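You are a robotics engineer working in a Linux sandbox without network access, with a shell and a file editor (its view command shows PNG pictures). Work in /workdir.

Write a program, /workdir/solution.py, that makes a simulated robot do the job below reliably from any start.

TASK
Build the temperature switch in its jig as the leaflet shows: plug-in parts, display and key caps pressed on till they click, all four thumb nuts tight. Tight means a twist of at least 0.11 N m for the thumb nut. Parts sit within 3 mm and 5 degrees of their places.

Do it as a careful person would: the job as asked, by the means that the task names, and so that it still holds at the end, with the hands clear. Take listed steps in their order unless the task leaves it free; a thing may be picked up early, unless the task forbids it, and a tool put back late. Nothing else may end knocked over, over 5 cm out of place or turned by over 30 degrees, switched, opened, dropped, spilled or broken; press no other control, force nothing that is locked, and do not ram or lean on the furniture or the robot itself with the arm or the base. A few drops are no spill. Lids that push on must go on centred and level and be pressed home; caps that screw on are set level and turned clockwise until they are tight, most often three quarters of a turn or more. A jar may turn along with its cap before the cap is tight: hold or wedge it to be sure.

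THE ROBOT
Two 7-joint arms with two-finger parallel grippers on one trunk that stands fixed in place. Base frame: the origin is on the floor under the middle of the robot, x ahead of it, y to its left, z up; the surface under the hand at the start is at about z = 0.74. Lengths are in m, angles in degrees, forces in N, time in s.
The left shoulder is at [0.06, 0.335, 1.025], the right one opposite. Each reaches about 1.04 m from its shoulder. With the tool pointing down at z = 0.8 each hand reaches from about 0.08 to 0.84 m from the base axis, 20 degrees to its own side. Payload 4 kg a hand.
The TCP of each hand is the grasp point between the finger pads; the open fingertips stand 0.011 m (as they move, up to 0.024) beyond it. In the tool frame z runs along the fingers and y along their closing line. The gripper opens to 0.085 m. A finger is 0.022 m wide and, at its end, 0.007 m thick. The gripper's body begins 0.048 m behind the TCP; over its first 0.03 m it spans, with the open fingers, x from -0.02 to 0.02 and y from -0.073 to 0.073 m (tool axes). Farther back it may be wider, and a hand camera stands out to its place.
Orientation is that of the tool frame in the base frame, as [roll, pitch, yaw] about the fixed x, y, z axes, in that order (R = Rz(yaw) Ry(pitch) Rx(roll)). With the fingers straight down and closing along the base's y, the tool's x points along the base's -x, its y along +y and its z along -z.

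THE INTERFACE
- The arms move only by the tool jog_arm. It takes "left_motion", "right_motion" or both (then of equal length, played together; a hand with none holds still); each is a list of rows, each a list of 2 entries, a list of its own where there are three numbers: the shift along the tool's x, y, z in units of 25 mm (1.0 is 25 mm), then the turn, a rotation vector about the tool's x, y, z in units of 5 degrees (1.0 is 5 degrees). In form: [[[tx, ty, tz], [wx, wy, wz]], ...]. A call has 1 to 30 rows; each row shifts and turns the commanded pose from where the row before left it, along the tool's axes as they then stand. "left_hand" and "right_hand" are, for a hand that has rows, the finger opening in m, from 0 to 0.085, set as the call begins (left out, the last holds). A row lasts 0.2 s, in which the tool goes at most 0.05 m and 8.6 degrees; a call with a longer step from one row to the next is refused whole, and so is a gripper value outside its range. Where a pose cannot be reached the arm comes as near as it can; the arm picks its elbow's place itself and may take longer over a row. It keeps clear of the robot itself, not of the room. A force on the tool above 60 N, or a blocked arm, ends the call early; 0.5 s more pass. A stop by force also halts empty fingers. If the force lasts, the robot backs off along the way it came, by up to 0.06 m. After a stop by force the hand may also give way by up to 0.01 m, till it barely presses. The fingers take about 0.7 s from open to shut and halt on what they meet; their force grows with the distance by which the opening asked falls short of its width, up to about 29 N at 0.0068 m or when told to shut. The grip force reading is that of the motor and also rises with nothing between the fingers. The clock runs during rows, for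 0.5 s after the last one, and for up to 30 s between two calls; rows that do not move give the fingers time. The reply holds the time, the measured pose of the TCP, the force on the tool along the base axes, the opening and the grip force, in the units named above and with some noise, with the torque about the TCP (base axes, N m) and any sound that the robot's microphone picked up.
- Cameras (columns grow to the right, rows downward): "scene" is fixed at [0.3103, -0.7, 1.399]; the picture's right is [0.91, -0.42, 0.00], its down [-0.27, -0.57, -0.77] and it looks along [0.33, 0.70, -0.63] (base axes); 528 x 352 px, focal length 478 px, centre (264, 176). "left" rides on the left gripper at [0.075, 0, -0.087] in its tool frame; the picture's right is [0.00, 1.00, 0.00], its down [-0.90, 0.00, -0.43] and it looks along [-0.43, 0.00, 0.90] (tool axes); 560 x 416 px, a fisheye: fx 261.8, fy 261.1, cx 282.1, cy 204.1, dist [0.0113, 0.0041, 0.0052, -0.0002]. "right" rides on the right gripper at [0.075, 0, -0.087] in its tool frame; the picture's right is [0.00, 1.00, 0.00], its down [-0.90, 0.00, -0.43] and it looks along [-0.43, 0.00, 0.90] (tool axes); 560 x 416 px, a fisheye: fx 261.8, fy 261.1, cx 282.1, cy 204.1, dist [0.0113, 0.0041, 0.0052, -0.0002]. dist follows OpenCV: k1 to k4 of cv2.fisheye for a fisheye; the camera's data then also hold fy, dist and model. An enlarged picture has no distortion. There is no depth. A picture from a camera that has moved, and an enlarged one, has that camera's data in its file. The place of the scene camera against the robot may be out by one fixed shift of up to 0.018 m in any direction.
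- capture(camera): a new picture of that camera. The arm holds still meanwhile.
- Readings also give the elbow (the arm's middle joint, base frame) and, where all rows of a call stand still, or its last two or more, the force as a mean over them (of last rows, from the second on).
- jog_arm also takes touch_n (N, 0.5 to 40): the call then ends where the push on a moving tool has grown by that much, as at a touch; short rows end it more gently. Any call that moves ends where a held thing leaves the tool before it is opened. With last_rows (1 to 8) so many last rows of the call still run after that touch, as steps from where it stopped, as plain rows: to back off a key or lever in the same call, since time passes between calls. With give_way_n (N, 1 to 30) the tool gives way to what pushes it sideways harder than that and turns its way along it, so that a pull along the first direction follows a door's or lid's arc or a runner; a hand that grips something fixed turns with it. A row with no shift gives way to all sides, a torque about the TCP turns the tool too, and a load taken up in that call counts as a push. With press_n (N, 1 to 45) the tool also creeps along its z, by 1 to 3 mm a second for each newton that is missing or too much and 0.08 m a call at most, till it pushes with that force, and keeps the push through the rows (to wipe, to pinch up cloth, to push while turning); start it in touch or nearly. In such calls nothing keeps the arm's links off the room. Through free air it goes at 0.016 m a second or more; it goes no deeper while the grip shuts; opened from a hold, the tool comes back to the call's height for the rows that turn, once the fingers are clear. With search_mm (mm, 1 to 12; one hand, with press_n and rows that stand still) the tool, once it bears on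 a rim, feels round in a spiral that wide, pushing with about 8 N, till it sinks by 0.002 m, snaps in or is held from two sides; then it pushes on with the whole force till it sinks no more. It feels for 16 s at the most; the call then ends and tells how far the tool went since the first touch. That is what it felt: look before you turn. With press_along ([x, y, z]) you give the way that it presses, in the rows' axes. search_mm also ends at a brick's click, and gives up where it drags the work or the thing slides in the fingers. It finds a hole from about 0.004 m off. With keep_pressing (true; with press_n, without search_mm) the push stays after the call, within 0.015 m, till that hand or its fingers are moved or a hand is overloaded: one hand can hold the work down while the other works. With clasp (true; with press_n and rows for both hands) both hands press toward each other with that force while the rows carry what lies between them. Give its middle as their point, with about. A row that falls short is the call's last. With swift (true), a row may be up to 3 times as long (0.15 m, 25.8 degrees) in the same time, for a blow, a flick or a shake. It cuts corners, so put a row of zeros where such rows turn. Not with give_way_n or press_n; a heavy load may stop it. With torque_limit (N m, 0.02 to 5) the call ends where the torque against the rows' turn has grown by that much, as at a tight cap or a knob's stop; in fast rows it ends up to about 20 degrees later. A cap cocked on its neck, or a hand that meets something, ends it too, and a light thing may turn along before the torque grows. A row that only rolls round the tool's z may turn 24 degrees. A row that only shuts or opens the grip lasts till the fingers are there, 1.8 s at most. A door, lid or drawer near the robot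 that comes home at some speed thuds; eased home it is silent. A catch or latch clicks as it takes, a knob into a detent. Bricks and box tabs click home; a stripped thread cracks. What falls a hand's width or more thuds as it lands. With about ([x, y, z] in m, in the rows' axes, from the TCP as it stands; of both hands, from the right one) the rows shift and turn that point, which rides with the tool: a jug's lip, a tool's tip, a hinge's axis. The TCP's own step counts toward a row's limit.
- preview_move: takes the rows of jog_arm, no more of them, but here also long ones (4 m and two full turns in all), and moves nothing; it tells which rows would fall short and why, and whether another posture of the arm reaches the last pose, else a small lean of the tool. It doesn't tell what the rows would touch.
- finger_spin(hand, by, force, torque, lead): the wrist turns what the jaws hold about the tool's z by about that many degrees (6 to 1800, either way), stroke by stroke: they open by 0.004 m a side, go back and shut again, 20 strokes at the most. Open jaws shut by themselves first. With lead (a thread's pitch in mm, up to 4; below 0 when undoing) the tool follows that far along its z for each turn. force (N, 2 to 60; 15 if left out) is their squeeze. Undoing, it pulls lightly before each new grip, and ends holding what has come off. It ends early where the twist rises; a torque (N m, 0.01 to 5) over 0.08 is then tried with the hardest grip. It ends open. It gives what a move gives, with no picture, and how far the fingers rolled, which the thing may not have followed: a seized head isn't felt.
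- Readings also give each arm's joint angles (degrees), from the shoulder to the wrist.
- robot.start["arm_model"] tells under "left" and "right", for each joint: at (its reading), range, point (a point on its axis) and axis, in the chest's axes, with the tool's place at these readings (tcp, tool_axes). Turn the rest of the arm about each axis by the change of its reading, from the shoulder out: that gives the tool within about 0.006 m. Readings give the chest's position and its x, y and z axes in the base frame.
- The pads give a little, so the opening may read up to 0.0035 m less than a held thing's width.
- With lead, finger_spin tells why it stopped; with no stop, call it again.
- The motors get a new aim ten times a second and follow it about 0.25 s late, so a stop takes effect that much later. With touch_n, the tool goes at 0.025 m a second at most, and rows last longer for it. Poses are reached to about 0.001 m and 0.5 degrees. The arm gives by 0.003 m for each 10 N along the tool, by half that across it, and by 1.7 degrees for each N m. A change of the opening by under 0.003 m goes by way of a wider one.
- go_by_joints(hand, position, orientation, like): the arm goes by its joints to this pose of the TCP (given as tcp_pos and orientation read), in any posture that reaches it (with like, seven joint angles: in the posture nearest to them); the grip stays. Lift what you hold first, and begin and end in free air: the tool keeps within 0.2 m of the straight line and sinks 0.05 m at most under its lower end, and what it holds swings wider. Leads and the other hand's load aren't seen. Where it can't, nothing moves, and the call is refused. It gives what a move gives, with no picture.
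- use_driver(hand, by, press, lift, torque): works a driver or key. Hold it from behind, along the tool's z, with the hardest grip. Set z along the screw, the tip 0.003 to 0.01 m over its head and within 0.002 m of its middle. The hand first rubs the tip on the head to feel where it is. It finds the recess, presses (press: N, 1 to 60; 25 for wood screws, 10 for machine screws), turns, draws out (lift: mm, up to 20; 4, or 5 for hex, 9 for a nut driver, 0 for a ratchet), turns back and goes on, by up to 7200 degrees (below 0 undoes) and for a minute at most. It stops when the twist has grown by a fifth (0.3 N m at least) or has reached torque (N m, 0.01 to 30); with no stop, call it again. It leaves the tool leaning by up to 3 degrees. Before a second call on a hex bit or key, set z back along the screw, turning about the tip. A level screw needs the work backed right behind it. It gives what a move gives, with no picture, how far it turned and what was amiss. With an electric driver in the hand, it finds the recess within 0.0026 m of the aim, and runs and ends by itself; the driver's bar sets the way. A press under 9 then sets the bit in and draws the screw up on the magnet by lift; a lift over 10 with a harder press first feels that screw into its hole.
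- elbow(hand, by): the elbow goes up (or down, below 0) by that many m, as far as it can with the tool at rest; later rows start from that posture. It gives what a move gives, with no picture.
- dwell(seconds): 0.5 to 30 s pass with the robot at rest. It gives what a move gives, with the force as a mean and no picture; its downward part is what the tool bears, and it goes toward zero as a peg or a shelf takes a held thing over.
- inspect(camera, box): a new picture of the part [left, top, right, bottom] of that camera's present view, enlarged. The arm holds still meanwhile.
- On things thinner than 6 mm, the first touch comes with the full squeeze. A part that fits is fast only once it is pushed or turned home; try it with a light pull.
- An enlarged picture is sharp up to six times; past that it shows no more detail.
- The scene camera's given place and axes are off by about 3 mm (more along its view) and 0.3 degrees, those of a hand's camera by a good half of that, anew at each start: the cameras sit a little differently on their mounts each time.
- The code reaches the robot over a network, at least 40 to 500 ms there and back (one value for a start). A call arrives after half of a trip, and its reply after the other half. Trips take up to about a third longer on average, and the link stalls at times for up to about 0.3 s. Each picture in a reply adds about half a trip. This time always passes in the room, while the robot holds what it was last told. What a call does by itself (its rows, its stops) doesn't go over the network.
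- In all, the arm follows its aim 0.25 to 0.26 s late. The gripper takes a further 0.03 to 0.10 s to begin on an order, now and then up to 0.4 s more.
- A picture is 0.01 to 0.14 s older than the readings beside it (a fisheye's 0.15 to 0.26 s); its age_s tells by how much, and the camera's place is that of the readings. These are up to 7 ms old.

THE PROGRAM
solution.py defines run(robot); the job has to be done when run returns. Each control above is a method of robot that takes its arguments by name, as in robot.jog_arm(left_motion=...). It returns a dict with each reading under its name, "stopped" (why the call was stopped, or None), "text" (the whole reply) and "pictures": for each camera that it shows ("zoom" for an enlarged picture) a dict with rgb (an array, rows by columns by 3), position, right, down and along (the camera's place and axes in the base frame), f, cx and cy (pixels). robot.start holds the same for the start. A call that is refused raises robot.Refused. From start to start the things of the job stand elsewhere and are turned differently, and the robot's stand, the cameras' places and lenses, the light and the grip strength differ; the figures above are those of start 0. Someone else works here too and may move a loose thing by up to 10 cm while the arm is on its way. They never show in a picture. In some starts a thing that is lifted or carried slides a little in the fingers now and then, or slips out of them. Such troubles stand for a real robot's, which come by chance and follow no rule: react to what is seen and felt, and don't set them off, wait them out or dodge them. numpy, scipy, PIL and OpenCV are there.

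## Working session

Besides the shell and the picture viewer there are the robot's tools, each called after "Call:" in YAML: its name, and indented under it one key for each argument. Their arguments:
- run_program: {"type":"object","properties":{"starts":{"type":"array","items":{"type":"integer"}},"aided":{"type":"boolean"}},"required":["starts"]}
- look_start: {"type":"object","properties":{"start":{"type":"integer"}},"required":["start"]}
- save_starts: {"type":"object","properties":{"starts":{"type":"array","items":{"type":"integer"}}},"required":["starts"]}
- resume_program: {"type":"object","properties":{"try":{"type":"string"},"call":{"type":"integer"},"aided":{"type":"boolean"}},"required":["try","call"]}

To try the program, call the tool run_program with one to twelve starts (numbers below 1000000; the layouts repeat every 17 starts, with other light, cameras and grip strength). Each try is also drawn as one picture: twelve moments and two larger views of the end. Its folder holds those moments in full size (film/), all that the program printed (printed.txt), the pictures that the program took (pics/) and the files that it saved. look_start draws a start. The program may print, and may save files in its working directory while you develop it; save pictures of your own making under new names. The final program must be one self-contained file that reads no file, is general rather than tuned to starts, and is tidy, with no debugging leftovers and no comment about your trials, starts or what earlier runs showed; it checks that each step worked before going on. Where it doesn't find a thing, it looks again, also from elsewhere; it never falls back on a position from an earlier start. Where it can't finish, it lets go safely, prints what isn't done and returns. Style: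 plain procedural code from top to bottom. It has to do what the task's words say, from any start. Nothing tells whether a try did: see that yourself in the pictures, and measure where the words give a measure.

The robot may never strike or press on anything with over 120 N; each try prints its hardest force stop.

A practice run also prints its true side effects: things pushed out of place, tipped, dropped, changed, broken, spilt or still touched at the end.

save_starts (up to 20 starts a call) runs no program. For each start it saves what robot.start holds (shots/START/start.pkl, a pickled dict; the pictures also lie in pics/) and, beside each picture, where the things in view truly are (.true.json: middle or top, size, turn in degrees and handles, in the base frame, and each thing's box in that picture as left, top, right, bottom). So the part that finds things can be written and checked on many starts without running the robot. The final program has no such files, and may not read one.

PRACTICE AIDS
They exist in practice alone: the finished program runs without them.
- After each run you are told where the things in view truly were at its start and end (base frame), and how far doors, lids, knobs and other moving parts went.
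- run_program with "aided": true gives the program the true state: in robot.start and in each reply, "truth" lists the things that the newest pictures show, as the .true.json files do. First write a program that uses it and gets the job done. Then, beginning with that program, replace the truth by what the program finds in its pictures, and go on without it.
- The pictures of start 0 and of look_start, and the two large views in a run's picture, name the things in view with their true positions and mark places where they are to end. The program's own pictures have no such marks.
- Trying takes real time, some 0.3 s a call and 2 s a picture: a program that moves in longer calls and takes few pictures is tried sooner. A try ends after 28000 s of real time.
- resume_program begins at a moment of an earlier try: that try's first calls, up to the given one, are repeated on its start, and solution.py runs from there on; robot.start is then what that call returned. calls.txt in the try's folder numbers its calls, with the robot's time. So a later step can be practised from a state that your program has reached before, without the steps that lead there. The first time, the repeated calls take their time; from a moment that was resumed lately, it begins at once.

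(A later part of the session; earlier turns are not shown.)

```bash
cd /workdir; wc -l src/*.py; cat src/a_motion.py
```

```text
  210 src/a_motion.py
  144 src/b_models.py
  227 src/c_vision.py
  152 src/d_survey.py
  158 src/e_find.py
  170 src/f_grasp.py
  196 src/g_work.py
 1257 total
"""Builds the temperature switch in its jig, step by step as the leaflet shows.

Lengths are in mm and angles in degrees. Poses are 4 x 4 matrices in the base frame. A part's own frame has its origin
in the middle of its foot, X along the case to the right, Y to the back and Z up.
"""
from itertools import product
from types import SimpleNamespace

import cv2
import numpy as np
from scipy.optimize import least_squares
from scipy.spatial.transform import Rotation

SIDE = {'left': 1, 'right': -1}
X, Y, Z = np.eye(3)
DOWN = np.diag([-1., 1., -1., 1.])
STILL = [[0, 0, 0], [0, 0, 0]]
UPPER_ARM, FOREARM, WRIST_TO_TCP, LONGEST_REACH = 420.8, 314.4, 309.5, 727
S = SimpleNamespace()


# ---------------------------------------------------------------- poses

def unit(v):
    return v / np.maximum(np.linalg.norm(v, axis=-1, keepdims=True), 1e-9)


def shift(*v):
    pose = np.eye(4)
    pose[:3, 3] = np.hstack(v)
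    return pose


def turn(rotation_vector):
    pose = np.eye(4)
    pose[:3, :3] = cv2.Rodrigues(np.radians(np.asarray(rotation_vector, float)))[0]
    return pose


def inverse(pose):
    return np.linalg.inv(pose)


def carry(pose, points):
    return np.asarray(points, float) @ pose[:3, :3].T + pose[:3, 3]


def placed(position, pose):
    """The orientation of pose at another position."""
    return shift(position - pose[:3, 3]) @ pose


def rotation_of(pose):
    return np.degrees(Rotation.from_matrix(pose[:3, :3]).as_rotvec())


def angle_between(a, b):
    return np.degrees(np.arccos(np.clip(np.dot(unit(a), unit(b)), -1, 1)))


def swing(a, b):
    """The shortest rotation vector that takes direction a to direction b."""
    return unit(np.cross(a, b)) * angle_between(a, b)


def pointing_down(position, yaw):
    return shift(position) @ turn(Z * yaw) @ DOWN


# ---------------------------------------------------------------- arms

def tool(hand):
    pose = shift(np.array(S.reply[hand + '_tcp_pos']) * 1000)
    pose[:3, :3] = Rotation.from_euler('xyz', S.reply[hand + '_orientation'], degrees=True).as_matrix()
    return pose


def opening(hand):
    return S.reply[hand + '_opening'] * 1000


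def tip_length(width):
    """How far the fingertips stand beyond the TCP at this opening."""
    return np.interp(width, [0, 24, 38, 51, 70, 85], [24.0, 23.9, 22.6, 20.6, 16.3, 11.0])


def shoulder(hand):
    return np.array([60, 335 * SIDE[hand], 1025.])


def posture(hand, poses, swivel=30):
    """Distance from shoulder to wrist, bend of the wrist and roll of the hand, for one pose or a stack of them."""
    arm = poses[..., :3, 3] - WRIST_TO_TCP * poses[..., :3, 2] - shoulder(hand)
    reach = np.linalg.norm(arm, axis=-1, keepdims=True)
    along = arm / reach
    across = unit(np.cross(Z, along))
    outward = np.cos(np.radians(swivel)) * np.cross(along, across) + np.sin(np.radians(swivel)) * SIDE[hand] * across
    part = np.minimum((reach ** 2 + UPPER_ARM ** 2 - FOREARM ** 2) / (2 * reach), UPPER_ARM)
    forearm = unit(arm - part * along - np.sqrt(UPPER_ARM ** 2 - part ** 2) * outward)
    x, y, z = np.einsum('...ij,...i->j...', poses[..., :3, :3], forearm)
    return reach[..., 0], np.degrees(np.arccos(z)), -np.degrees(np.arctan2(SIDE[hand] * y, x))


def reachable(hand, poses):
    """Whether the arm gets there clear of its joint limits, wherever it puts its elbow."""
    good = True
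    for swivel in (10, 60):
        reach, bend, roll = posture(hand, poses, swivel)
        good = good & (reach < LONGEST_REACH) & (reach > 420) & (bend > 22) & (bend < 110) & (abs(roll) < 158)
    return good


def lean_and_yaw(pose):
    lean = swing(-Z, pose[:3, 2])
    upright = turn(-lean) @ pose
    return lean, np.degrees(np.arctan2(-upright[1, 0], -upright[0, 0]))


def rows_between(hand, start, goal, step):
    """Rows of jog_arm along a straight line, easing in and out; the hand rolls the way round that its last joint allows."""
    (lean, yaw), (goal_lean, goal_yaw) = lean_and_yaw(start), lean_and_yaw(goal)
    way, roll = goal[:3, 3] - start[:3, 3], (goal_yaw - yaw + 180) % 360 - 180
    if abs(roll) > 25:
        by_joint = SIDE[hand] * (posture(hand, start)[2] - posture(hand, goal)[2])
        roll += 360 * round((by_joint - roll) / 360)
    size = max(np.linalg.norm(way) / step, (abs(roll) + np.linalg.norm(goal_lean - lean)) / 8.3)
    if size < 1e-4:
        return []
    count = int(size) + 3 if size > 0.1 else 1
    pace = np.minimum(np.minimum(np.arange(count) + 1, count - np.arange(count)), 3)
    rows, last = [], start
    for t in np.cumsum(pace) / pace.sum():
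        pose = shift(start[:3, 3] + way * t) @ turn(lean + (goal_lean - lean) * t) @ turn(Z * (yaw + roll * t)) @ DOWN
        change, last = inverse(last) @ pose, pose
        rows.append([(change[:3, 3] / 25).tolist(), (rotation_of(change) / 5).tolist()])
    return rows


def jog(hand, rows, width=None, **options):
    """Plays the rows and tells whether they ran to their end."""
    if width is not None:
        options[hand + '_hand'] = float(np.clip(width, 0, 85)) / 1000
    for first in range(0, len(rows), 30):
        S.reply = S.robot.jog_arm(**{hand + '_motion': rows[first:first + 30]}, **options)
        S.clicked |= any(sound in str(S.reply.get('heard')) for sound in ('snap', 'click'))
        if S.reply['stopped']:
            break
    if S.reply['stopped'] or 'press_n' in options:
        S.aim[hand] = tool(hand)
    return not S.reply['stopped']


def move(hand, *goals, step=45, rest=1, width=None, **options):
    """Goes through the poses in straight lines and tells whether the last one was reached."""
    rows, last = [], S.aim[hand]
    for goal in goals:
        rows, last = rows + rows_between(hand, last, goal, step), goal
    if not jog(hand, rows + [STILL] * rest, width, **options):
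        return False
    error = inverse(last) @ tool(hand)
    arrived = np.linalg.norm(error[:3, 3]) < 6 and np.linalg.norm(rotation_of(error)) < 3
    S.aim[hand] = last @ shift(0.3 * error[:3, 3]) @ turn(0.3 * rotation_of(error)) if arrived else tool(hand)
    return arrived


def settle(hand, goal, within):
    """Corrects the sideways error that the joints' friction leaves."""
    for _ in range(6):
        error = (inverse(goal) @ tool(hand))[:2, 3]
        if np.linalg.norm(error) < within or not move(hand, goal @ shift(-0.3 * error, 0), rest=2):
            return


def above(pose, hang=25):
    """Backed off along the fingers till a load that hangs that far under the TCP clears the studs."""
    return pose @ shift(Z * max(0, S.mat + 66 + hang - pose[2, 3]) / pose[2, 2])


def hang_of(pose):
    if S.held is None:
        return 25
    return max(25, pose[2, 3] - carry(pose @ S.held.pose, corners_of(S.held.part))[:, 2].min())


def drawn_in(hand, pose):
    """Drawn toward the robot till it is within reach and the hand can turn there, clear of leaflet and bins."""
    for _ in range(40):
        if posture(hand, pose)[0] < LONGEST_REACH and (map_at(S.wall_distance, pose[:3, 3]) > 85 or pose[2, 3] > S.mat + 200):
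            break
        pose = shift(5 * unit(np.array([500, 100 * SIDE[hand]]) - pose[:2, 3]), 0) @ pose
    return pose


def travel(hand, goal, **options):
    """Up, across and down to the goal."""
    start, end = (above(pose, hang_of(pose)) for pose in (S.aim[hand], goal))
    return move(hand, start, drawn_in(hand, start), drawn_in(hand, end), end, goal, **options)


def park(hand):
    start = above(S.aim[hand])
    rest = pointing_down([430, 400 * SIDE[hand], 1020], 90 * SIDE[hand])
    return move(hand, start, placed(np.maximum(drawn_in(hand, start)[:3, 3], [0, -1000, S.mat + 160]), start), rest)


def take_turn(hand):
    """Only one hand at a time is over the table."""
    if S.working not in (hand, None):
        park(S.working)
    S.working = hand
```

```bash
cd /workdir; cat src/b_models.py
```

```text
# ---------------------------------------------------------------- shapes of the parts
# An edge sample is a row: point, direction, the normals of the two faces that meet there, radius of the rounding, length.

SQUARE = ((-1, -1), (1, -1), (1, 1), (-1, 1))


def line(start, end, normal_a=Z, normal_b=Z, radius=0.0):
    start, end = np.array(start, float), np.array(end, float)
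    length = np.linalg.norm(end - start)
    count = int(np.clip(length / 1.2, 2, 14))
    return [[*(start + (end - start) * (i + 0.5) / count), *unit(end - start), *normal_a, *normal_b, radius, length / count]
            for i in range(count)]


def ring(x, y, z, diameter, normal=Z, rounding=None):
    """A printed circle or a hole; with a rounding, the rim of a cylinder."""
    count = int(np.clip(diameter * 2.6, 8, 28))
    inset = rounding or 0
    spokes = [np.array([np.cos(a), np.sin(a), 0]) for a in np.arange(count) * 2 * np.pi / count]
    return [[*([x, y, z] + spoke * (diameter / 2 - inset) - normal * inset), *np.cross(Z, spoke), *normal,
             *(spoke if rounding else normal), inset, np.pi * diameter / count] for spoke in spokes]


def polygon(corners, normal=Z):
    return [row for a, b in zip(corners, corners[1:] + corners[:1]) for row in line(a, b, normal, normal)]


def rectangle(x, y, z, length, width, normal=Z):
    return polygon([(x + i * length / 2, y + j * width / 2, z) for i, j in SQUARE], normal)


def stroke(z, *points):
    """Both sides of a printed line."""
    rows = []
        a, b = np.array([*a, z]), np.array([*b, z])
        aside = 0.36 * unit(np.cross(Z, b - a))
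        rows += line(a + aside, b + aside) + line(a - aside, b - aside)
    return rows


def shaft(x, y, low, high, diameter):
    """The two sides of a cylinder, wherever it is seen from."""
    return line((x, y, low), (x, y, high), 0 * Z, 0 * Z, diameter / 2) + line((x, y, high), (x, y, low), 0 * Z, 0 * Z, diameter / 2)


def block(size, rounding=0.5):
    half, rows = np.array(size) / 2 - rounding, []
    for (along, a, b), i, j in product(((X, Y, Z), (Y, Z, X), (Z, X, Y)), (1, -1), (1, -1)):
        middle = Z * size[2] / 2 + (i * a + j * b) * half
        rows += line(middle - along * half, middle + along * half, i * a, j * b, rounding)
    return rows


def cylinder(size, rounding=0.5):
    return shaft(0, 0, rounding, size[2] - rounding, size[0]) + ring(0, 0, size[2], size[0], Z, rounding) + ring(0, 0, 0, size[0], -Z, rounding)


def model(colour, area, size, shape, marks=(), rounding=0.5, **traits):
    """area: of its patch of colour from above. tips: height of the fingertips over its foot when it is fitted.
    spots: points and their colours. either_way: may be fitted turned end for end. reversible: also upside down."""
    usual = dict(colour=colour, area=area, size=np.array(size, float), round=shape is cylinder, large=size[0] > 100,
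                 edges=np.array((shape(size, rounding) if shape else []) + list(marks)),
                 spots=[(np.array(size) * (0.25 * i, 0.25 * j, 0.6), colour) for i, j in SQUARE],
                 either_way=shape is cylinder, reversible=False)
    return SimpleNamespace(**{**usual, **traits})


def corners_of(part):
    return np.array(list(product((-0.5, 0.5), (-0.5, 0.5), (0, 1)))) * part.size


def middle_of(part, pose):
    return carry(pose, Z * part.size[2] / 2)


def at_each(places, make):
    return [row for x, y in places for row in make(x, y)]


STUDS = [(52, 20.5), (-52, -20.5), (-52, 20.5), (52, -20.5)]
STUD_TOP = 46.15
KEYS = {'green': (34, -11.5), 'yellow': (34, 11.5), 'blue': (-34, -11.5), 'red': (-34, 11.5)}
BOARD = (rectangle(0, 0, 1.6, 115.8, 50.85) + rectangle(0, 0, 0, 115.8, 50.85, -Z)
         + at_each(STUDS, lambda x, y: ring(x, y, 1.6, 5.25) + ring(x, y, 0, 5.25, -Z)))

MODELS = {
    'jig': model('dark', 7500, (144.7, 79.8, STUD_TOP), None,
                 rectangle(0, 0, -1.6, 144.7, 79.8) + polygon([(-8.7, -13.85, 0.4), (0, -24.6, 0.4), (8.7, -13.85, 0.4)])
                 + at_each(STUDS, lambda x, y: shaft(x, y, 8, 44, 4) + ring(x, y, STUD_TOP, 1.9)),
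                 spots=[((0, -18, 0), 'white'), ((0, 18, 0), 'dark'), ((0, 35, -2), 'wood')]),
    'studs': model(None, 0, (108, 45, STUD_TOP), None, at_each(STUDS, lambda x, y: shaft(x, y, 32, 44, 4) + ring(x, y, STUD_TOP, 1.9))),
    'power board': model('green', 6300, (115.8, 50.85, 1.6), None,
                         BOARD + rectangle(-35, 0, 6.55, 20.35, 23.85) + rectangle(-11, 0, 6.55, 10.45, 23.85)
                         + ring(11, 0, 6.55, 17.35) + rectangle(35, 0, 6.55, 16.9, 24.85),
                         spots=[((30 * i, 19 * j, 1.6), 'green') for i, j in SQUARE], tips=-2.5),
    'display board': model('red', 6300, (115.8, 50.85, 1.6), None,
                           BOARD + rectangle(0, 0, 5.8, 48.65, 28.7)
                           + at_each(KEYS.values(), lambda x, y: rectangle(x, y, 4.9, 10.95, 10.95)),
                           spots=[((x + 3.8 * i, y + 3.8 * j, 4.9), colour) for colour, (x, y) in KEYS.items() for i, j in SQUARE],
                           tips=-2.5),
    'cover': model('dark', 10500, (124, 59, 41.05), block,
                   rectangle(0, 0, 41.1, 51.4, 31.5) + at_each(STUDS, lambda x, y: ring(x, y, 41.05, 4.75))
                   + at_each(KEYS.values(), lambda x, y: ring(x, y, 41.1, 17.8) + ring(x, y, 41.1, 14.1)),
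                   spots=[((x + 5.65 * i, y + 5.65 * j, 41), colour) for colour, (x, y) in KEYS.items() for i, j in SQUARE],
                   tips=24),
    'connector': model('green', 390, (11.8, 20, 15.9), block,
                       ring(0, 5, 16.05, 3.6) + ring(0, -5, 16.05, 3.6)
                       + at_each(SQUARE, lambda x, y: polygon([(6 * x, 5 * y + 1.8 * i, 9.65 + 2 * j) for i, j in SQUARE], x * X)),
                       0.7, tips=7, either_way=True),
    'buzzer': model('dark', 190, (11.9, 11.9, 15), cylinder, ring(0, 0, 15, 2.5), 0.75, tips=7),
    'fuse': model('orange', 160, (5.7, 19, 18), block, rectangle(0, 6, 18, 1.45, 2.85) + rectangle(0, -6, 18, 1.45, 2.85),
                  1, tips=7.5, either_way=True),
    'relay': model('blue', 400, (15.3, 18.9, 16.7), block,
                   stroke(16.7, (-3.65, 1.6), (-3.65, -1.3)) + stroke(16.7, (-4.9, -1.65), (0.45, -1.65))
                   + stroke(16.7, (-1.7, -1.2), (-0.05, 0.6), (-0.8, 1.4)) + stroke(16.7, (2.45, 1.55), (3.7, -1.7), (5.05, 1.55)),
                   0.9, tips=7),
    'pillar': model('white', 90, (10, 10, 22), cylinder, ring(0, 0, 22, 4.6) + ring(0, 0, 0, 4.6, -Z), 0.05,
                    spots=[((0, 0, 11), 'pale')], tips=12, reversible=True),
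    'display': model('blue', 800, (44, 24, 11.55), block, rectangle(0, 0, 11.55, 39.05, 19), 0.4, tips=5.7, either_way=True),
    'nut': model('yellow', 205, (15, 15, 11), None,
                 shaft(0, 0, 3, 11, 14.65) + ring(0, 0, 11, 14.65, Z, 0.05) + ring(0, 0, 3, 14.65, -Z, 0.05) + ring(0, 0, 11, 4.25)
                 + ring(0, 0, 0, 9.6, -Z) + ring(0, 0, 0, 4.25, -Z), tips=6, round=True, either_way=True),
    **{colour + ' cap': model(colour, 145, (10.8, 10.8, 11.85), cylinder, ring(0, 0, 0, 4, -Z), 0.7, tips=3) for colour in KEYS},
}


def seat(name, host, x, y, z, entry, closing=0):
    """A part's place on its host. entry: how far over that place it first meets the host. closing: turn of the grip."""
    return SimpleNamespace(name=name, host=host, offset=shift(x, y, z) @ turn(Z * closing), entry=entry, clicks=host != 'studs')


LEAFLET = [
    seat('power board', 'studs', 0, 0, 5.4, STUD_TOP - 5.4),
    *[seat(name, 'power board', x, 0, 1.6, 5.1) for name, x in (('connector', 35), ('buzzer', 11), ('fuse', -11), ('relay', -35))],
    *[seat('pillar', 'studs', x, y, 7, STUD_TOP - 7, 45 * np.sign(x * y)) for x, y in STUDS],
    seat('display board', 'studs', 0, 0, 29, STUD_TOP - 29),
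    *[seat(colour + ' cap', 'display board', x, y, 5.4, 4) for colour, (x, y) in KEYS.items()],
    seat('display', 'display board', 0, 0, 1.6, 4.2),
    seat('cover', 'studs', 0, 0, 0, STUD_TOP),
    *[seat('nut', 'studs', x, y, 41, STUD_TOP - 41, 45 * np.sign(x * y)) for x, y in STUDS],
]
```

```bash
cd /workdir; cat src/c_vision.py
```

```text
# ---------------------------------------------------------------- pictures

def stated_camera(picture):
    camera = shift(np.array(picture['position']) * 1000)
    camera[:3, :3] = Rotation.from_matrix(np.array([picture['right'], picture['down'], picture['along']]).T).as_matrix()
    return camera


def view_of(hand, picture):
    """The camera's place is reckoned from the tool's, so that what a hand sees and where it goes agree."""
    camera = placed((tool(hand) @ S.camera_on_tool[hand])[:3, 3], stated_camera(picture))
    tones = np.log(cv2.GaussianBlur(picture['rgb'].astype(np.float32), (0, 0), 0.9) + 12)
    return SimpleNamespace(hand=hand, camera=camera, f=picture['f'], centre=np.array([picture['cx'], picture['cy']]) - 0.5, tones=tones)


def look(hand, point, radius):
    """An enlarged picture of what lies within radius of the point."""
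    ray = carry(inverse(tool(hand) @ S.camera_on_tool[hand]), point)
    middle = np.array([282, 204]) + 262 * np.radians(angle_between(Z, ray)) * unit(ray[:2])
    half = max(46, 262 * np.arctan(radius / np.linalg.norm(ray)))
    middle = np.clip(middle, 10, [550, 406])
    box = np.clip([*(middle - half), *(middle + half)], 0, [560, 416, 560, 416])
    return view_of(hand, S.robot.inspect(camera=hand, box=[int(v) for v in box])['pictures']['zoom'])


def camera_of(view):
    return view.camera @ S.mount[view.hand]


def pixels(view, points, to_camera=None):
    seen = carry(inverse(camera_of(view)) if to_camera is None else to_camera, points)
    return view.centre + view.f * seen[..., :2] / np.maximum(seen[..., 2:], 1)


def sample(view, places):
    places = places.astype(np.float32)
    return cv2.remap(view.tones, places[..., 0], places[..., 1], cv2.INTER_LINEAR, borderMode=cv2.BORDER_REPLICATE)


def in_picture(view, places):
    return ((places > 3) & (places < np.array(view.tones.shape[1::-1]) - 4)).all(-1)


def from_above(view, corner, shape, cell):
    """The picture on a level grid that starts at corner (rows along x, columns along y), and where it has content."""
    rows, columns = np.indices(shape)
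    places = pixels(view, corner + cell * np.stack([rows, columns, 0 * rows], -1))
    blur = 0.4 * cell * view.f / (camera_of(view)[2, 3] - corner[2])
    soft = SimpleNamespace(tones=cv2.GaussianBlur(view.tones, (0, 0), max(blur, 0.3)))
    return sample(soft, places), in_picture(view, places)


def onto_level(view, points, z):
    """Where the camera's rays through the points meet the level z."""
    eye = camera_of(view)[:3, 3]
    return eye + (points - eye) * ((z - eye[2]) / (points[..., 2:] - eye[2]))


def colours(hand, tones, ground_light):
    """Masks of the colours that matter, with the camera's colour cast taken out."""
    red, blue = np.moveaxis(tones[..., ::2] - tones[..., 1:2] - S.cast[hand], -1, 0)
    light = tones.mean(-1) - ground_light
    grey = np.hypot(red, blue) < 0.11
    return {'blue': (blue - red > 0.28) & (blue > 0.11),
            'green': (red + blue < -0.14) & (red < -0.08),
            'red': (red > 0.27) & (blue > -0.45 * red),
            'orange': (red > 0.33) & (blue <= -0.45 * red) & (blue > -2.2 * red),
            'yellow': (blue < np.where(light > 0.25, -0.1, -0.38)) & (red > -0.08) & (blue <= -2.2 * red),
            'white': grey & (light > 0.14),
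            'dark': (np.hypot(red, blue) < 0.17) & (light < -0.42),
            'dim': (np.hypot(red, blue) < 0.14) & (cv2.medianBlur(light.astype(np.float32), 5) < 0.02),
            'grey': grey,
            'pale': (np.hypot(red, blue) < 0.3) & (light > -1),
            'wood': (red > 0.09) & (red < 0.36) & (abs(blue + 1.3 * red) < 0.11)}


# ---------------------------------------------------------------- fitting a shape to pictures

def outline(part, pose, view):
    """The edges that the camera can see: points and directions in the part's frame, and their lengths as seen."""
    point, direction, normal_a, normal_b, radius, length = np.split(part.edges, [3, 6, 9, 12, 13], axis=1)
    ray = unit(carry(inverse(pose), camera_of(view)[:3, 3]) - point)
    facing_a, facing_b = (ray * normal_a).sum(1), (ray * normal_b).sum(1)
    across, outward = np.cross(direction, ray), unit(normal_a + normal_b)
    smooth = ~outward.any(1)
    side = np.where((across * outward).sum(1) < 0, -1, 1)[:, None]
    outward = np.where((smooth | (facing_a * facing_b < 0))[:, None], side * unit(across), outward)
    seen = smooth | (np.maximum(facing_a, facing_b) > 0.15)
    return (point + radius * outward)[seen], direction[seen], (length[:, 0] * np.linalg.norm(across, axis=1))[seen]


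def edge_maps(view, corner, count, cell):
    """How clearly an edge runs through each cell of a level grid, for eight directions."""
    tones, inside = from_above(view, corner, (count, count), cell)
    along_x, along_y = np.gradient(tones, axis=(0, 1))
    slopes = [np.linalg.norm(np.cos(a) * along_y - np.sin(a) * along_x, axis=2) for a in np.arange(8) * np.pi / 8]
    maps = []
    for k, slope in enumerate(slopes):
        sharp = np.maximum(slope - np.maximum(slopes[k - 4], cv2.GaussianBlur(slope, (0, 0), 3)), 0) ** 2
        maps.append(np.where(inside, cv2.dilate(sharp / (sharp + 0.025 ** 2), np.ones((3, 3))) - 0.4, 0).astype(np.float32))
    return maps


def search(part, views, guesses, span):
    """Slides each guess up to span along x and y to where the pictures show its edges best. Best first."""
    cell = max(0.4, part.size.max() / 110)
    middle = np.mean([middle_of(part, pose) for pose in guesses], axis=0)
    steps, margin = int(span / cell), int((0.6 * np.linalg.norm(part.size) + 15) / cell)
    corner = middle - (steps + margin) * cell * (X + Y)
    maps = [edge_maps(view, corner, 2 * (steps + margin) + 1, cell) for view in views]
    results = []
    for pose in guesses:
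        score = np.zeros((2 * steps + 1, 2 * steps + 1), np.float32)
        for view, edges in zip(views, maps):
            points, directions, lengths = outline(part, pose, view)
            start, end = (onto_level(view, carry(pose, p), middle[2]) for p in (points, points + 0.1 * directions))
            kinds = np.round(np.arctan2(*(end - start).T[1::-1]) * 8 / np.pi).astype(int) % 8
            cells = np.clip(np.round((start - corner)[:, :2] / cell).astype(int) - steps, 0, 2 * margin)
            for kind, (i, j), length in zip(kinds.tolist(), cells.tolist(), lengths.tolist()):
                score += length * edges[kind][i:i + len(score), j:j + len(score)]
        best = np.array(np.unravel_index(np.argmax(score), score.shape))
        results.append((score.max(), shift((best - steps) * cell, 0) @ pose))
    return sorted(results, key=lambda result: -result[0])


def match_edges(part, pose, view, reach):
    """Looks across each edge of the model, up to reach, for the nearest clear edge in the picture."""
    points, directions, lengths = outline(part, pose, view)
    places = pixels(view, carry(pose, points))
    along = unit(pixels(view, carry(pose, points + 0.1 * directions)) - places)
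    across = along[:, ::-1] * [-1, 1]
    scale = view.f / np.linalg.norm(camera_of(view)[:3, 3] - middle_of(part, pose))
    width = max(reach * scale, 1.5)
    offsets = np.arange(-round(2 * width) - 3, round(2 * width) + 4) / 2
    profile = sum(sample(view, (places + along * t)[:, None] + across[:, None] * offsets[:, None]) for t in (-2, 0, 2)) / 3
    slope, offsets = np.linalg.norm(profile[:, 2:] - profile[:, :-2], axis=2), offsets[2:-2]
    before, here, after = slope[:, :-2], slope[:, 1:-1], slope[:, 2:]
    clear = here ** 2 / (here ** 2 + 0.02 ** 2) * ((here >= before) & (here > after))
    pick = np.arange(len(points)), np.argmax(clear * here ** 0.5 * np.exp(-(offsets / width) ** 2), axis=1)
    bend = np.minimum((before - 2 * here + after)[pick], -1e-6)
    offset = offsets[pick[1]] + np.clip(0.25 * (before - after)[pick] / bend, -0.25, 0.25)
    lengths = lengths * in_picture(view, places)
    return SimpleNamespace(points=points, found=places + across * offset[:, None], across=across, scale=scale,
                           lengths=lengths, clear=clear[pick], error=offset / scale)


def nudge(part, pose, change):
    """The pose shifted along the part's axes and turned about its middle."""
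    return pose @ shift(Z * part.size[2] / 2 + change[:3]) @ turn(change[3:6]) @ shift(-Z * part.size[2] / 2)


FREE, LEVEL, FLAT = (9, 9, 9, 20, 20, 20), (9, 9, 9, 0, 0, 20), (9, 9, 0, 0, 0, 20)


def fit(part, views, pose, freedom=FREE, reaches=(1.5, 0.8, 0.4, 0.3), calibrate=False):
    """The pose that lays the model's edges on those of the pictures. With calibrate, corrects the cameras' mounts too."""
    hands = list(SIDE) if calibrate else []
    spread = np.hstack([freedom] + [(3, 3, 3, 0.4, 0.4, 0.4)] * len(hands))

    def apply(x):
        change = (x * spread).reshape(-1, 6)
        return nudge(part, start, change[0]), {**S.mount, **{h: shift(c[:3]) @ turn(c[3:]) for h, c in zip(hands, change[1:])}}

    def misfit(x):
        trial, mounts = apply(x)
        errors = [((pixels(v, m.points, inverse(v.camera @ mounts[v.hand]) @ trial) - m.found) * m.across).sum(1) / m.scale
                  for v, m in zip(views, matches)]
        return np.concatenate(errors)

    start, x = pose, np.zeros(len(spread))
    for reach in reaches:
        matches = [match_edges(part, pose, view, reach) for view in views]
        trust = np.concatenate([m.clear * np.minimum(m.lengths, 2) for m in matches])
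        slopes = np.array([misfit(x + 1e-3 * step) - misfit(x - 1e-3 * step) for step in np.eye(len(x))]).T / 2e-3
        for _ in range(4):
            errors = misfit(x)
            weighted = slopes.T * trust / (1 + (errors / (0.3 * reach)) ** 2) / 0.3 ** 2
            x = x - np.linalg.solve(weighted @ slopes + np.eye(len(x)), weighted @ errors + x)
        pose, S.mount = apply(x)
    return pose


def agreement(part, views, pose):
    """Length of the model's edges that the pictures show, and length of all that should be seen."""
    matches = [match_edges(part, pose, view, 0.4) for view in views]
    return (sum(m.lengths @ (m.clear * np.exp(-(m.error / max(0.3, 1.2 / m.scale)) ** 2)) for m in matches),
            sum(m.lengths.sum() for m in matches) + 1e-6)


def has_colours(part, views, pose):
    """The largest share of the part's spots that show their colour in one picture."""
    shares = []
    for view in views:
        tones = sample(view, pixels(view, carry(pose, [point for point, _ in part.spots]))[None])[0]
        masks = colours(view.hand, tones, np.percentile(view.tones[::8, ::8].mean(2), 65))
        shares.append(np.mean([masks[colour][i] for i, (_, colour) in enumerate(part.spots)]))
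    return max(shares)


def resting_poses(part, place, levels, lying):
    """The ways in which the part may rest at this place: upright, or else on any other face."""
    faces = [0 * X]
    if lying:
        faces = [X * 90, X * 180] if part.round else [X * 90, X * -90, Y * 90, Y * -90, X * 180]
    poses = []
    for face, level in product(faces, levels):
        height = abs(turn(face)[2, :3]) @ part.size / 2
        yaws = [0] if part.round and face[0] != 90 else np.arange(0, 360, 6 if part.size.max() < 30 else 4)
        poses += [shift(place[:2], level + height) @ turn(Z * yaw) @ turn(face) @ shift(-Z * part.size[2] / 2) for yaw in yaws]
    return poses


def best_fit(part, views, guesses, span, freedom=FREE):
    """Refines the best few guesses, each also turned end for end. Gives merit, share of edges seen and pose."""
    tried, results = [], []
    for _, pose in search(part, views, guesses, span):
        if len(tried) < 5 and all(abs(pose - other)[:3, :3].max() > 0.3 or abs(pose - other).max() > 3 for other in tried):
            tried.append(pose)
            pose = fit(part, views, pose, freedom, np.array([5, 3.5, 2, 1, 0.8]) * max(0.4, part.size.max() / 150))
            for flip in [0 * Z] + ([] if part.round else [Z * 180]) + ([X * 180, Y * 180] if freedom == FREE and not part.large else []):
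                twin = fit(part, views, nudge(part, pose, np.hstack([0 * Z, flip])), freedom, (0.4, 0.3))
                shown, expected = agreement(part, views, twin)
                if has_colours(part, views, twin) >= 0.5:
                    results.append((shown - 0.4 * expected, shown / expected, twin))
    return max(results, key=lambda result: result[0], default=(-np.inf, 0, guesses[0]))
```

```bash
cd /workdir; cat src/d_survey.py src/e_find.py
```

```text
# ---------------------------------------------------------------- survey of the table

MAP_CORNER, MAP_SHAPE = np.array([300., -580.]), (700, 1160)
MAT_THICKNESS, BASE_OVER_MAT = 11, 6
BLOB_COLOURS = ('blue', 'green', 'red', 'orange', 'yellow', 'white', 'dark', 'wood')


def disc(radius):
    return cv2.getStructuringElement(cv2.MORPH_ELLIPSE, (2 * radius + 1, 2 * radius + 1))


def opened(mask, radius):
    return cv2.morphologyEx(mask.astype(np.uint8), cv2.MORPH_OPEN, disc(radius))


def painted(heights, points, value):
    """Raises the map to value within the convex outline of the points."""
    hull = cv2.convexHull(np.round((points[:, :2] - MAP_CORNER)[:, ::-1] * 16).astype(np.int32))
    return np.maximum(heights, cv2.fillConvexPoly(np.zeros_like(heights), hull, float(value), shift=4))


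def map_at(grid, points):
    cells = np.clip(np.round(points[..., :2] - MAP_CORNER).astype(int), 0, np.array(MAP_SHAPE) - 1)
    return grid[cells[..., 0], cells[..., 1]]


def overview(offset=(0, 0)):
    """Eight pictures that cover the table between them."""
    views = []
    for hand in sorted(SIDE, key=lambda h: h != S.working):
        take_turn(hand)
        for y in (70 + offset[1], 300 + offset[1]):
            travel(hand, pointing_down([650 + offset[0], SIDE[hand] * (y + 75), 1010], 90 * SIDE[hand]), width=85, rest=3)
            views += [look(hand, [x, SIDE[hand] * (y + 40), S.mat], 158) for x in (540, 765)]
    return views


def chart(views):
    """Finds the mat, the tall things beside it and the patches of colour that may be parts."""
    flats = [from_above(view, np.array([*MAP_CORNER, S.mat]), MAP_SHAPE, 1) for view in views]
    for hand in SIDE:
        tones = np.vstack([flat[inside][::7] for view, (flat, inside) in zip(views, flats) if view.hand == hand])
        chroma = tones[:, ::2] - tones[:, 1:2]
        S.cast[hand] = np.median(chroma[abs(chroma[:, 0] - chroma[:, 1]) < 0.2], axis=0)
    seen = np.any([inside for _, inside in flats], axis=0)
    plain, wood = seen.copy(), np.zeros_like(seen)
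    for view, (flat, inside) in zip(views, flats):
        masks = colours(view.hand, flat, 0)
        smooth = np.hypot(*np.gradient(flat.mean(2))) < 0.035
        plain &= ~inside | masks['grey'] & smooth
        wood |= inside & masks['wood']
    _, labels, stats, _ = cv2.connectedComponentsWithStats(opened(plain, 3))
    plain = labels == 1 + np.argmax(stats[1:, cv2.CC_STAT_AREA])
    centre, size, angle = cv2.minAreaRect(np.argwhere(plain).astype(np.float32))
    rim = cv2.boxPoints((centre, np.array(size) + 7, angle)) + MAP_CORNER
    S.on_mat = painted(np.zeros(MAP_SHAPE, np.float32), rim, 1) > 0
    S.blobs, pale = [], np.zeros_like(seen)
    for view, (flat, inside) in zip(views, flats):
        known = (plain & inside).astype(np.float32)
        light = flat.mean(2)
        weight, total = (cv2.blur(cv2.blur(image, (45, 45)), (45, 45)) for image in (known, known * light))
        usual = (known * light).sum() / max(known.sum(), 1)
        masks = colours(view.hand, flat, (total + 0.02 * usual) / (weight + 0.02))
        ground = inside & (masks['wood'] | S.on_mat & masks['grey'] & ~masks['dark'])
        masks['wood'] = masks['wood'] & (cv2.erode(S.on_mat.astype(np.uint8), disc(7)) > 0)
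        pale |= inside & ~masks['dark']
        S.blobs += [blob for colour in BLOB_COLOURS for blob in blobs_in(view, masks[colour] & inside, ground, inside, colour)]
        shining = opened(sharply_outlined(flat) & masks['dim'], 4) & inside
        S.blobs += [blob for blob in blobs_in(view, shining, ground, inside, 'dark') if likeness(MODELS['buzzer'], blob) > 0.68]
    S.blobs.sort(key=lambda blob: blob.slant)
    S.blobs = [blob for i, blob in enumerate(S.blobs) if not any(
        other.colour == blob.colour and other.view is not blob.view and other.area > 0.5 * blob.area
        and np.linalg.norm(other.place - blob.place) < 3 + 0.7 * other.area ** 0.5 for other in S.blobs[:i])]
    walls = opened(seen & ~wood & ~S.on_mat & pale, 6)
    _, labels, stats, _ = cv2.connectedComponentsWithStats(walls)
    walls = cv2.morphologyEx(walls & (stats[labels, cv2.CC_STAT_AREA] > 4000), cv2.MORPH_CLOSE, disc(20))
    S.wall_distance = cv2.distanceTransform(1 - walls, cv2.DIST_L2, 5) - cv2.distanceTransform(walls, cv2.DIST_L2, 5)
    S.chart_is_new = True


def sharply_outlined(flat):
    """All but the large smooth areas. Unlike shadows, things have a sharp outline."""
    smooth = np.linalg.norm(np.gradient(flat, axis=(0, 1)), axis=(0, 3)) < 0.075
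    _, labels, stats, _ = cv2.connectedComponentsWithStats(smooth.astype(np.uint8), connectivity=4)
    return ~smooth | (stats[labels, cv2.CC_STAT_AREA] < 400)


def blobs_in(view, mask, ground, inside, colour):
    """Patches of the mask that have mat or table round most of them."""
    mask = opened(cv2.morphologyEx(mask.astype(np.uint8), cv2.MORPH_CLOSE, disc(1)), 1)
    blobs = []
    for contour in cv2.findContours(mask, cv2.RETR_EXTERNAL, cv2.CHAIN_APPROX_NONE)[0]:
        hull = cv2.convexHull(contour)[:, 0, ::-1].astype(float)
        area, middle = cv2.contourArea(cv2.convexHull(contour)) + len(contour) / 2, contour[:, 0, ::-1].mean(0)
        edge = contour[:, 0, ::-1] + 0.0
        around = [edge + unit(edge - middle) * distance + MAP_CORNER for distance in (4, 8, 12)]
        if not (100 if colour == 'dark' else 10) < area < 18000 or max(map_at(ground, ring_).mean() for ring_ in around) < 0.55:
            continue
        height = S.mat + {'white': 20, 'wood': 3}.get(colour, 9)
        points = onto_level(view, np.column_stack([hull + MAP_CORNER, np.full(len(hull), S.mat)]), height)
        place = onto_level(view, np.array([*(middle + MAP_CORNER), S.mat]), height)
        slant = angle_between(Z, camera_of(view)[:3, 3] - place) + 90 * (not map_at(inside, around[0]).all())
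        blobs.append(SimpleNamespace(colour=colour, place=place, points=points, area=area, slant=slant, view=view, ruled_out=set()))
    return blobs


def likeness(part, blob):
    """The share of the edges of the upright part that the patch's picture shows."""
    if part.large or blob.view is None:
        return 0.7
    return best_fit(part, [blob.view], resting_poses(part, blob.place, [map_at(ground_heights(), blob.place)], False), 7, FLAT)[1]


def covers(part, pose, point, margin):
    """Whether the point lies within the part's outline, as seen from above."""
    hull = cv2.convexHull(carry(pose, corners_of(part))[:, :2].astype(np.float32))
    return cv2.pointPolygonTest(hull, (float(point[0]), float(point[1])), True) > -margin


def forget(part, pose):
    """Strikes the patches that belong to this part from the chart."""
    S.blobs = [blob for blob in S.blobs if not (covers(part, pose, blob.place, 5) and blob.area < 4 * part.area)]


def remember(part, pose):
    points = carry(pose, corners_of(part))
    S.blobs.append(SimpleNamespace(colour=part.colour, place=middle_of(part, pose), points=points, area=part.area, view=None,
                                   ruled_out=set()))


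def ground_heights():
    return np.where(S.on_mat, S.mat, S.mat - MAT_THICKNESS).astype(np.float32)


def obstacle_heights():
    """The height of whatever stands on each square mm."""
    heights = ground_heights() + 3.5 * np.clip(-S.wall_distance, 0, 80)
    for blob in S.blobs:
        if not covers(MODELS['jig'], S.jig, blob.place, 0):
            tall = 8 if blob.colour == 'wood' else 50 if blob.colour == 'dark' and blob.area > 2000 else 21
            heights = painted(heights, blob.points, S.mat + tall)
    heights = painted(heights, carry(S.jig, corners_of(MODELS['jig'])), S.jig[2, 3])
    for points in S.left_behind:
        heights = painted(heights, points, points[:, 2].max())
    for x, y in STUDS:
        heights = painted(heights, carry(S.hosts['studs'], [(x + 2 * i, y + 2 * j, 0) for i, j in SQUARE]), S.jig[2, 3] + STUD_TOP)
    for part, pose in S.built:
        points = carry(pose, corners_of(part))
        heights = painted(heights, points, points[:, 2].max())
    return heights


# ---------------------------------------------------------------- finding the parts

FIRST_LOOKS, OTHER_LOOKS = ((-10, -70), (85, 35)), ((-45, 80), (95, -85))


def nearer_hand(place):
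    return min(SIDE, key=lambda hand: np.linalg.norm(place - shoulder(hand)) - 50 * (hand == S.working))


def close_views(hand, place, radius, wishes=FIRST_LOOKS):
    """Close pictures of a place from different sides. A wish tells how far the place lies ahead of the camera and beside it."""
    take_turn(hand)
    side, views, last = SIDE[hand], [], np.array([1e3, 1e3])
    offsets = np.array(list(product(range(-60, 200, 10), range(-130, 200, 10))))
    poses = np.array([pointing_down([place[0] - beside, place[1] + side * (75 - ahead), S.mat + 112], 90 * side) for ahead, beside in offsets])
    barred = ~reachable(hand, poses) | (map_at(S.wall_distance, poses[:, :3, 3]) < 86)
    for wish in wishes:
        cost = (np.linalg.norm(offsets - wish, axis=1) + 2 * np.maximum(0, offsets[:, 0] - 100)
                + 3 * np.maximum(0, 110 - np.linalg.norm(offsets - last, axis=1)) + 1e3 * barred)
        last = offsets[np.argmin(cost)]
        travel(hand, poses[np.argmin(cost)], width=85, rest=4)
        views.append(look(hand, place, radius))
    return views


def tilt_of(pose):
    return angle_between(Z, pose[:3, 2])


def levelled(part, views, pose):
    """A part that stands nearly upright on a known level stands exactly so."""
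    if part.reversible and tilt_of(pose) > 90:
        pose = nudge(part, pose, np.array([0, 0, 0, 180, 0, 0]))
    if tilt_of(pose) > (2 if part.large else 6):
        return pose
    pose = fit(part, views, placed(pose[:3, 3], turn(swing(pose[:3, 2], Z)) @ pose), LEVEL, (0.8, 0.4, 0.3))
    for level in (S.mat, S.mat - MAT_THICKNESS):
        if abs(pose[2, 3] - level) < 2:
            pose = fit(part, views, shift(Z * (level - pose[2, 3])) @ pose, FLAT, (0.8, 0.4, 0.3))
    return pose


def identify(names, views, place, levels):
    """The part and pose that explain the pictures best, with the share of its edges that they show."""
    results = []
    for name in names:
        part = MODELS[name]
        for lying in (False,) if part.large else (False, True):
            raised = [level + 9.4 for level in levels] if 'board' in name else []
            merit, share, pose = best_fit(part, views, resting_poses(part, place, list(levels) + raised, lying), 30 if part.large else 14)
            results.append((merit + 4 * (tilt_of(pose) < 10), share, name, pose))
    return max(results, key=lambda result: result[0])[1:]


def examine(name, place, levels=None):
    """Looks closely at a place. Gives what lies there (name, pose and pictures), or None."""
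    part, hand = MODELS[name], nearer_hand(place)
    if levels is None:
        near = place + (35 if part.large else 18) * np.array([X, -X, Y, -Y])
        levels = np.unique(map_at(ground_heights(), near))
        levels = np.linspace(levels[0], levels[-1], 2 * len(levels) - 1)
    radius = part.size.max() / 2 + 22
    rivals = [other for other, rival in MODELS.items() if rival.colour == part.colour and rival.large == part.large]
    views = close_views(hand, place, radius)
    share, found, pose = identify(rivals, views, place, levels)
    if share > 0.3 and (share < 0.55 or found == name and 30 < tilt_of(pose) < 150):
        views += close_views(hand, place, radius, OTHER_LOOKS)
        share, found, pose = identify(rivals, views, place, levels)
    if share < 0.47:
        return None
    return SimpleNamespace(name=found, pose=levelled(MODELS[found], views, pose), views=views)


def candidates(name, near, any_colour):
    part = MODELS[name]
    blobs = [blob for blob in S.blobs if name not in blob.ruled_out and abs(np.log(blob.area / part.area)) < (0.7 if part.large else 1.4)
             and (blob.colour == part.colour or any_colour and blob.colour != 'wood')
             and (S.jig is None or not covers(MODELS['jig'], S.jig, blob.place, -4))]
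    return sorted(blobs, key=lambda blob: max(abs(np.log(blob.area / part.area)), 0.3) + (blob.colour != part.colour)
                  - 2 * min(likeness(part, blob), 0.7) + np.linalg.norm(blob.place - near) / 3000)


def change_on_assembly():
    """The place on the assembly that looks most changed since it was last checked, if any does."""
    corner, level = S.jig[:3, 3] - [85, 85, 0], Z * (max([pose[2, 3] for _, pose in S.built] + [S.jig[2, 3]]) - S.jig[2, 3] + 6)
    changes = []
    for before, now in zip(S.assembly_views, close_views(S.assembly_views[0].hand, S.jig[:3, 3] + 20 * Z, 80)):
        (old, old_inside), (new, new_inside) = (from_above(view, corner + level, (170, 170), 1) for view in (before, now))
        change = new - old - np.median(new - old, axis=(0, 1))
        changes.append(cv2.GaussianBlur(np.minimum(np.linalg.norm(change, axis=2), 0.5) * old_inside * new_inside, (0, 0), 4))
    change = np.sqrt(changes[0] * changes[1])
    return corner + level + [*np.unravel_index(np.argmax(change), change.shape), 0] if change.max() > 0.1 else None


def find(name, near, hint=None):
    """Where a loose part of this kind lies. Tries the hint, then the chart, then charts the table again from other places."""
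    for again, offset in enumerate(((0, 0), (0, 0), (-50, 60), (40, -50))):
        if again:
            chart(overview(offset))
        if hint is not None and not again:
            on_assembly = covers(MODELS['jig'], S.jig, hint, 0)
            thing = examine(name, hint, np.arange(hint[2] - 18, hint[2] + 3, 4) if on_assembly else None)
            if thing and thing.name == name and not is_built(thing):
                return thing
            continue
        for blob in candidates(name, near, again == 3)[:8]:
            thing = examine(name, blob.place)
            if thing and thing.name == name and not is_built(thing):
                return thing
            blob.ruled_out.add(name)
            if not thing and not S.chart_is_new:
                break
        place = change_on_assembly() if again and S.assembly_views else None
        if place is not None:
            thing = examine(name, place, np.arange(S.mat, place[2] + 20, 4))
            if thing and thing.name == name and not is_built(thing):
                return thing
    return None


def is_built(thing):
    part = MODELS[thing.name]
    return any(other is part and np.linalg.norm(middle_of(part, pose) - middle_of(part, thing.pose)) < 6 for other, pose in S.built)


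def feel_height(hand, surface):
    """Touches a level surface with the shut fingers, which tells its height better than the pictures do."""
    goal = pointing_down(surface[:3, 3] + Z * tip_length(0), 90 * SIDE[hand])
    travel(hand, shift(Z * 7) @ goal, width=0, step=25, rest=2)
    move(hand, shift(-Z * 7) @ goal, step=1, touch_n=3)
    return tool(hand)[2, 3] - tip_length(0)


def set_up():
    """Charts the table, finds the jig and uses it to correct the places of both hands' cameras."""
    table = overview()
    chart(table)
    jig = find('jig', np.array([600, 0, S.mat]))
    if jig is None:
        return False
    views, place = list(jig.views), jig.pose[:3, 3] + 15 * Z
    for hand in sorted(SIDE, key=lambda h: h != S.working):
        side = SIDE[hand]
        if hand != views[0].hand:
            views += close_views(hand, place, 85)
        for yaw, lean, seen_at in ((140, 12, (40, -40 * side, 105)), (180, -27, (70, 0, 130)), (255, 0, (65, 0, 100))):
            pose = shift(place) @ turn(X * lean * side) @ pointing_down(0 * Z, yaw * side) @ shift(-np.array(seen_at))
            travel(hand, drawn_in(hand, pose), rest=4)
            views.append(look(hand, place, 85))
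    upright = placed(jig.pose[:3, 3], turn(swing(jig.pose[:3, 2], Z)) @ jig.pose)
    upright[2, 3] = feel_height(S.working, upright)
    S.jig = S.hosts['studs'] = fit(MODELS['jig'], views, upright, FLAT, (5, 4, 3, 2, 1.2, 0.8, 0.5, 0.4, 0.3), calibrate=True)
    S.mat = S.jig[2, 3] - BASE_OVER_MAT
    chart(table)
    S.assembly_views = close_views(S.working, S.jig[:3, 3] + 20 * Z, 80)
    return True
```

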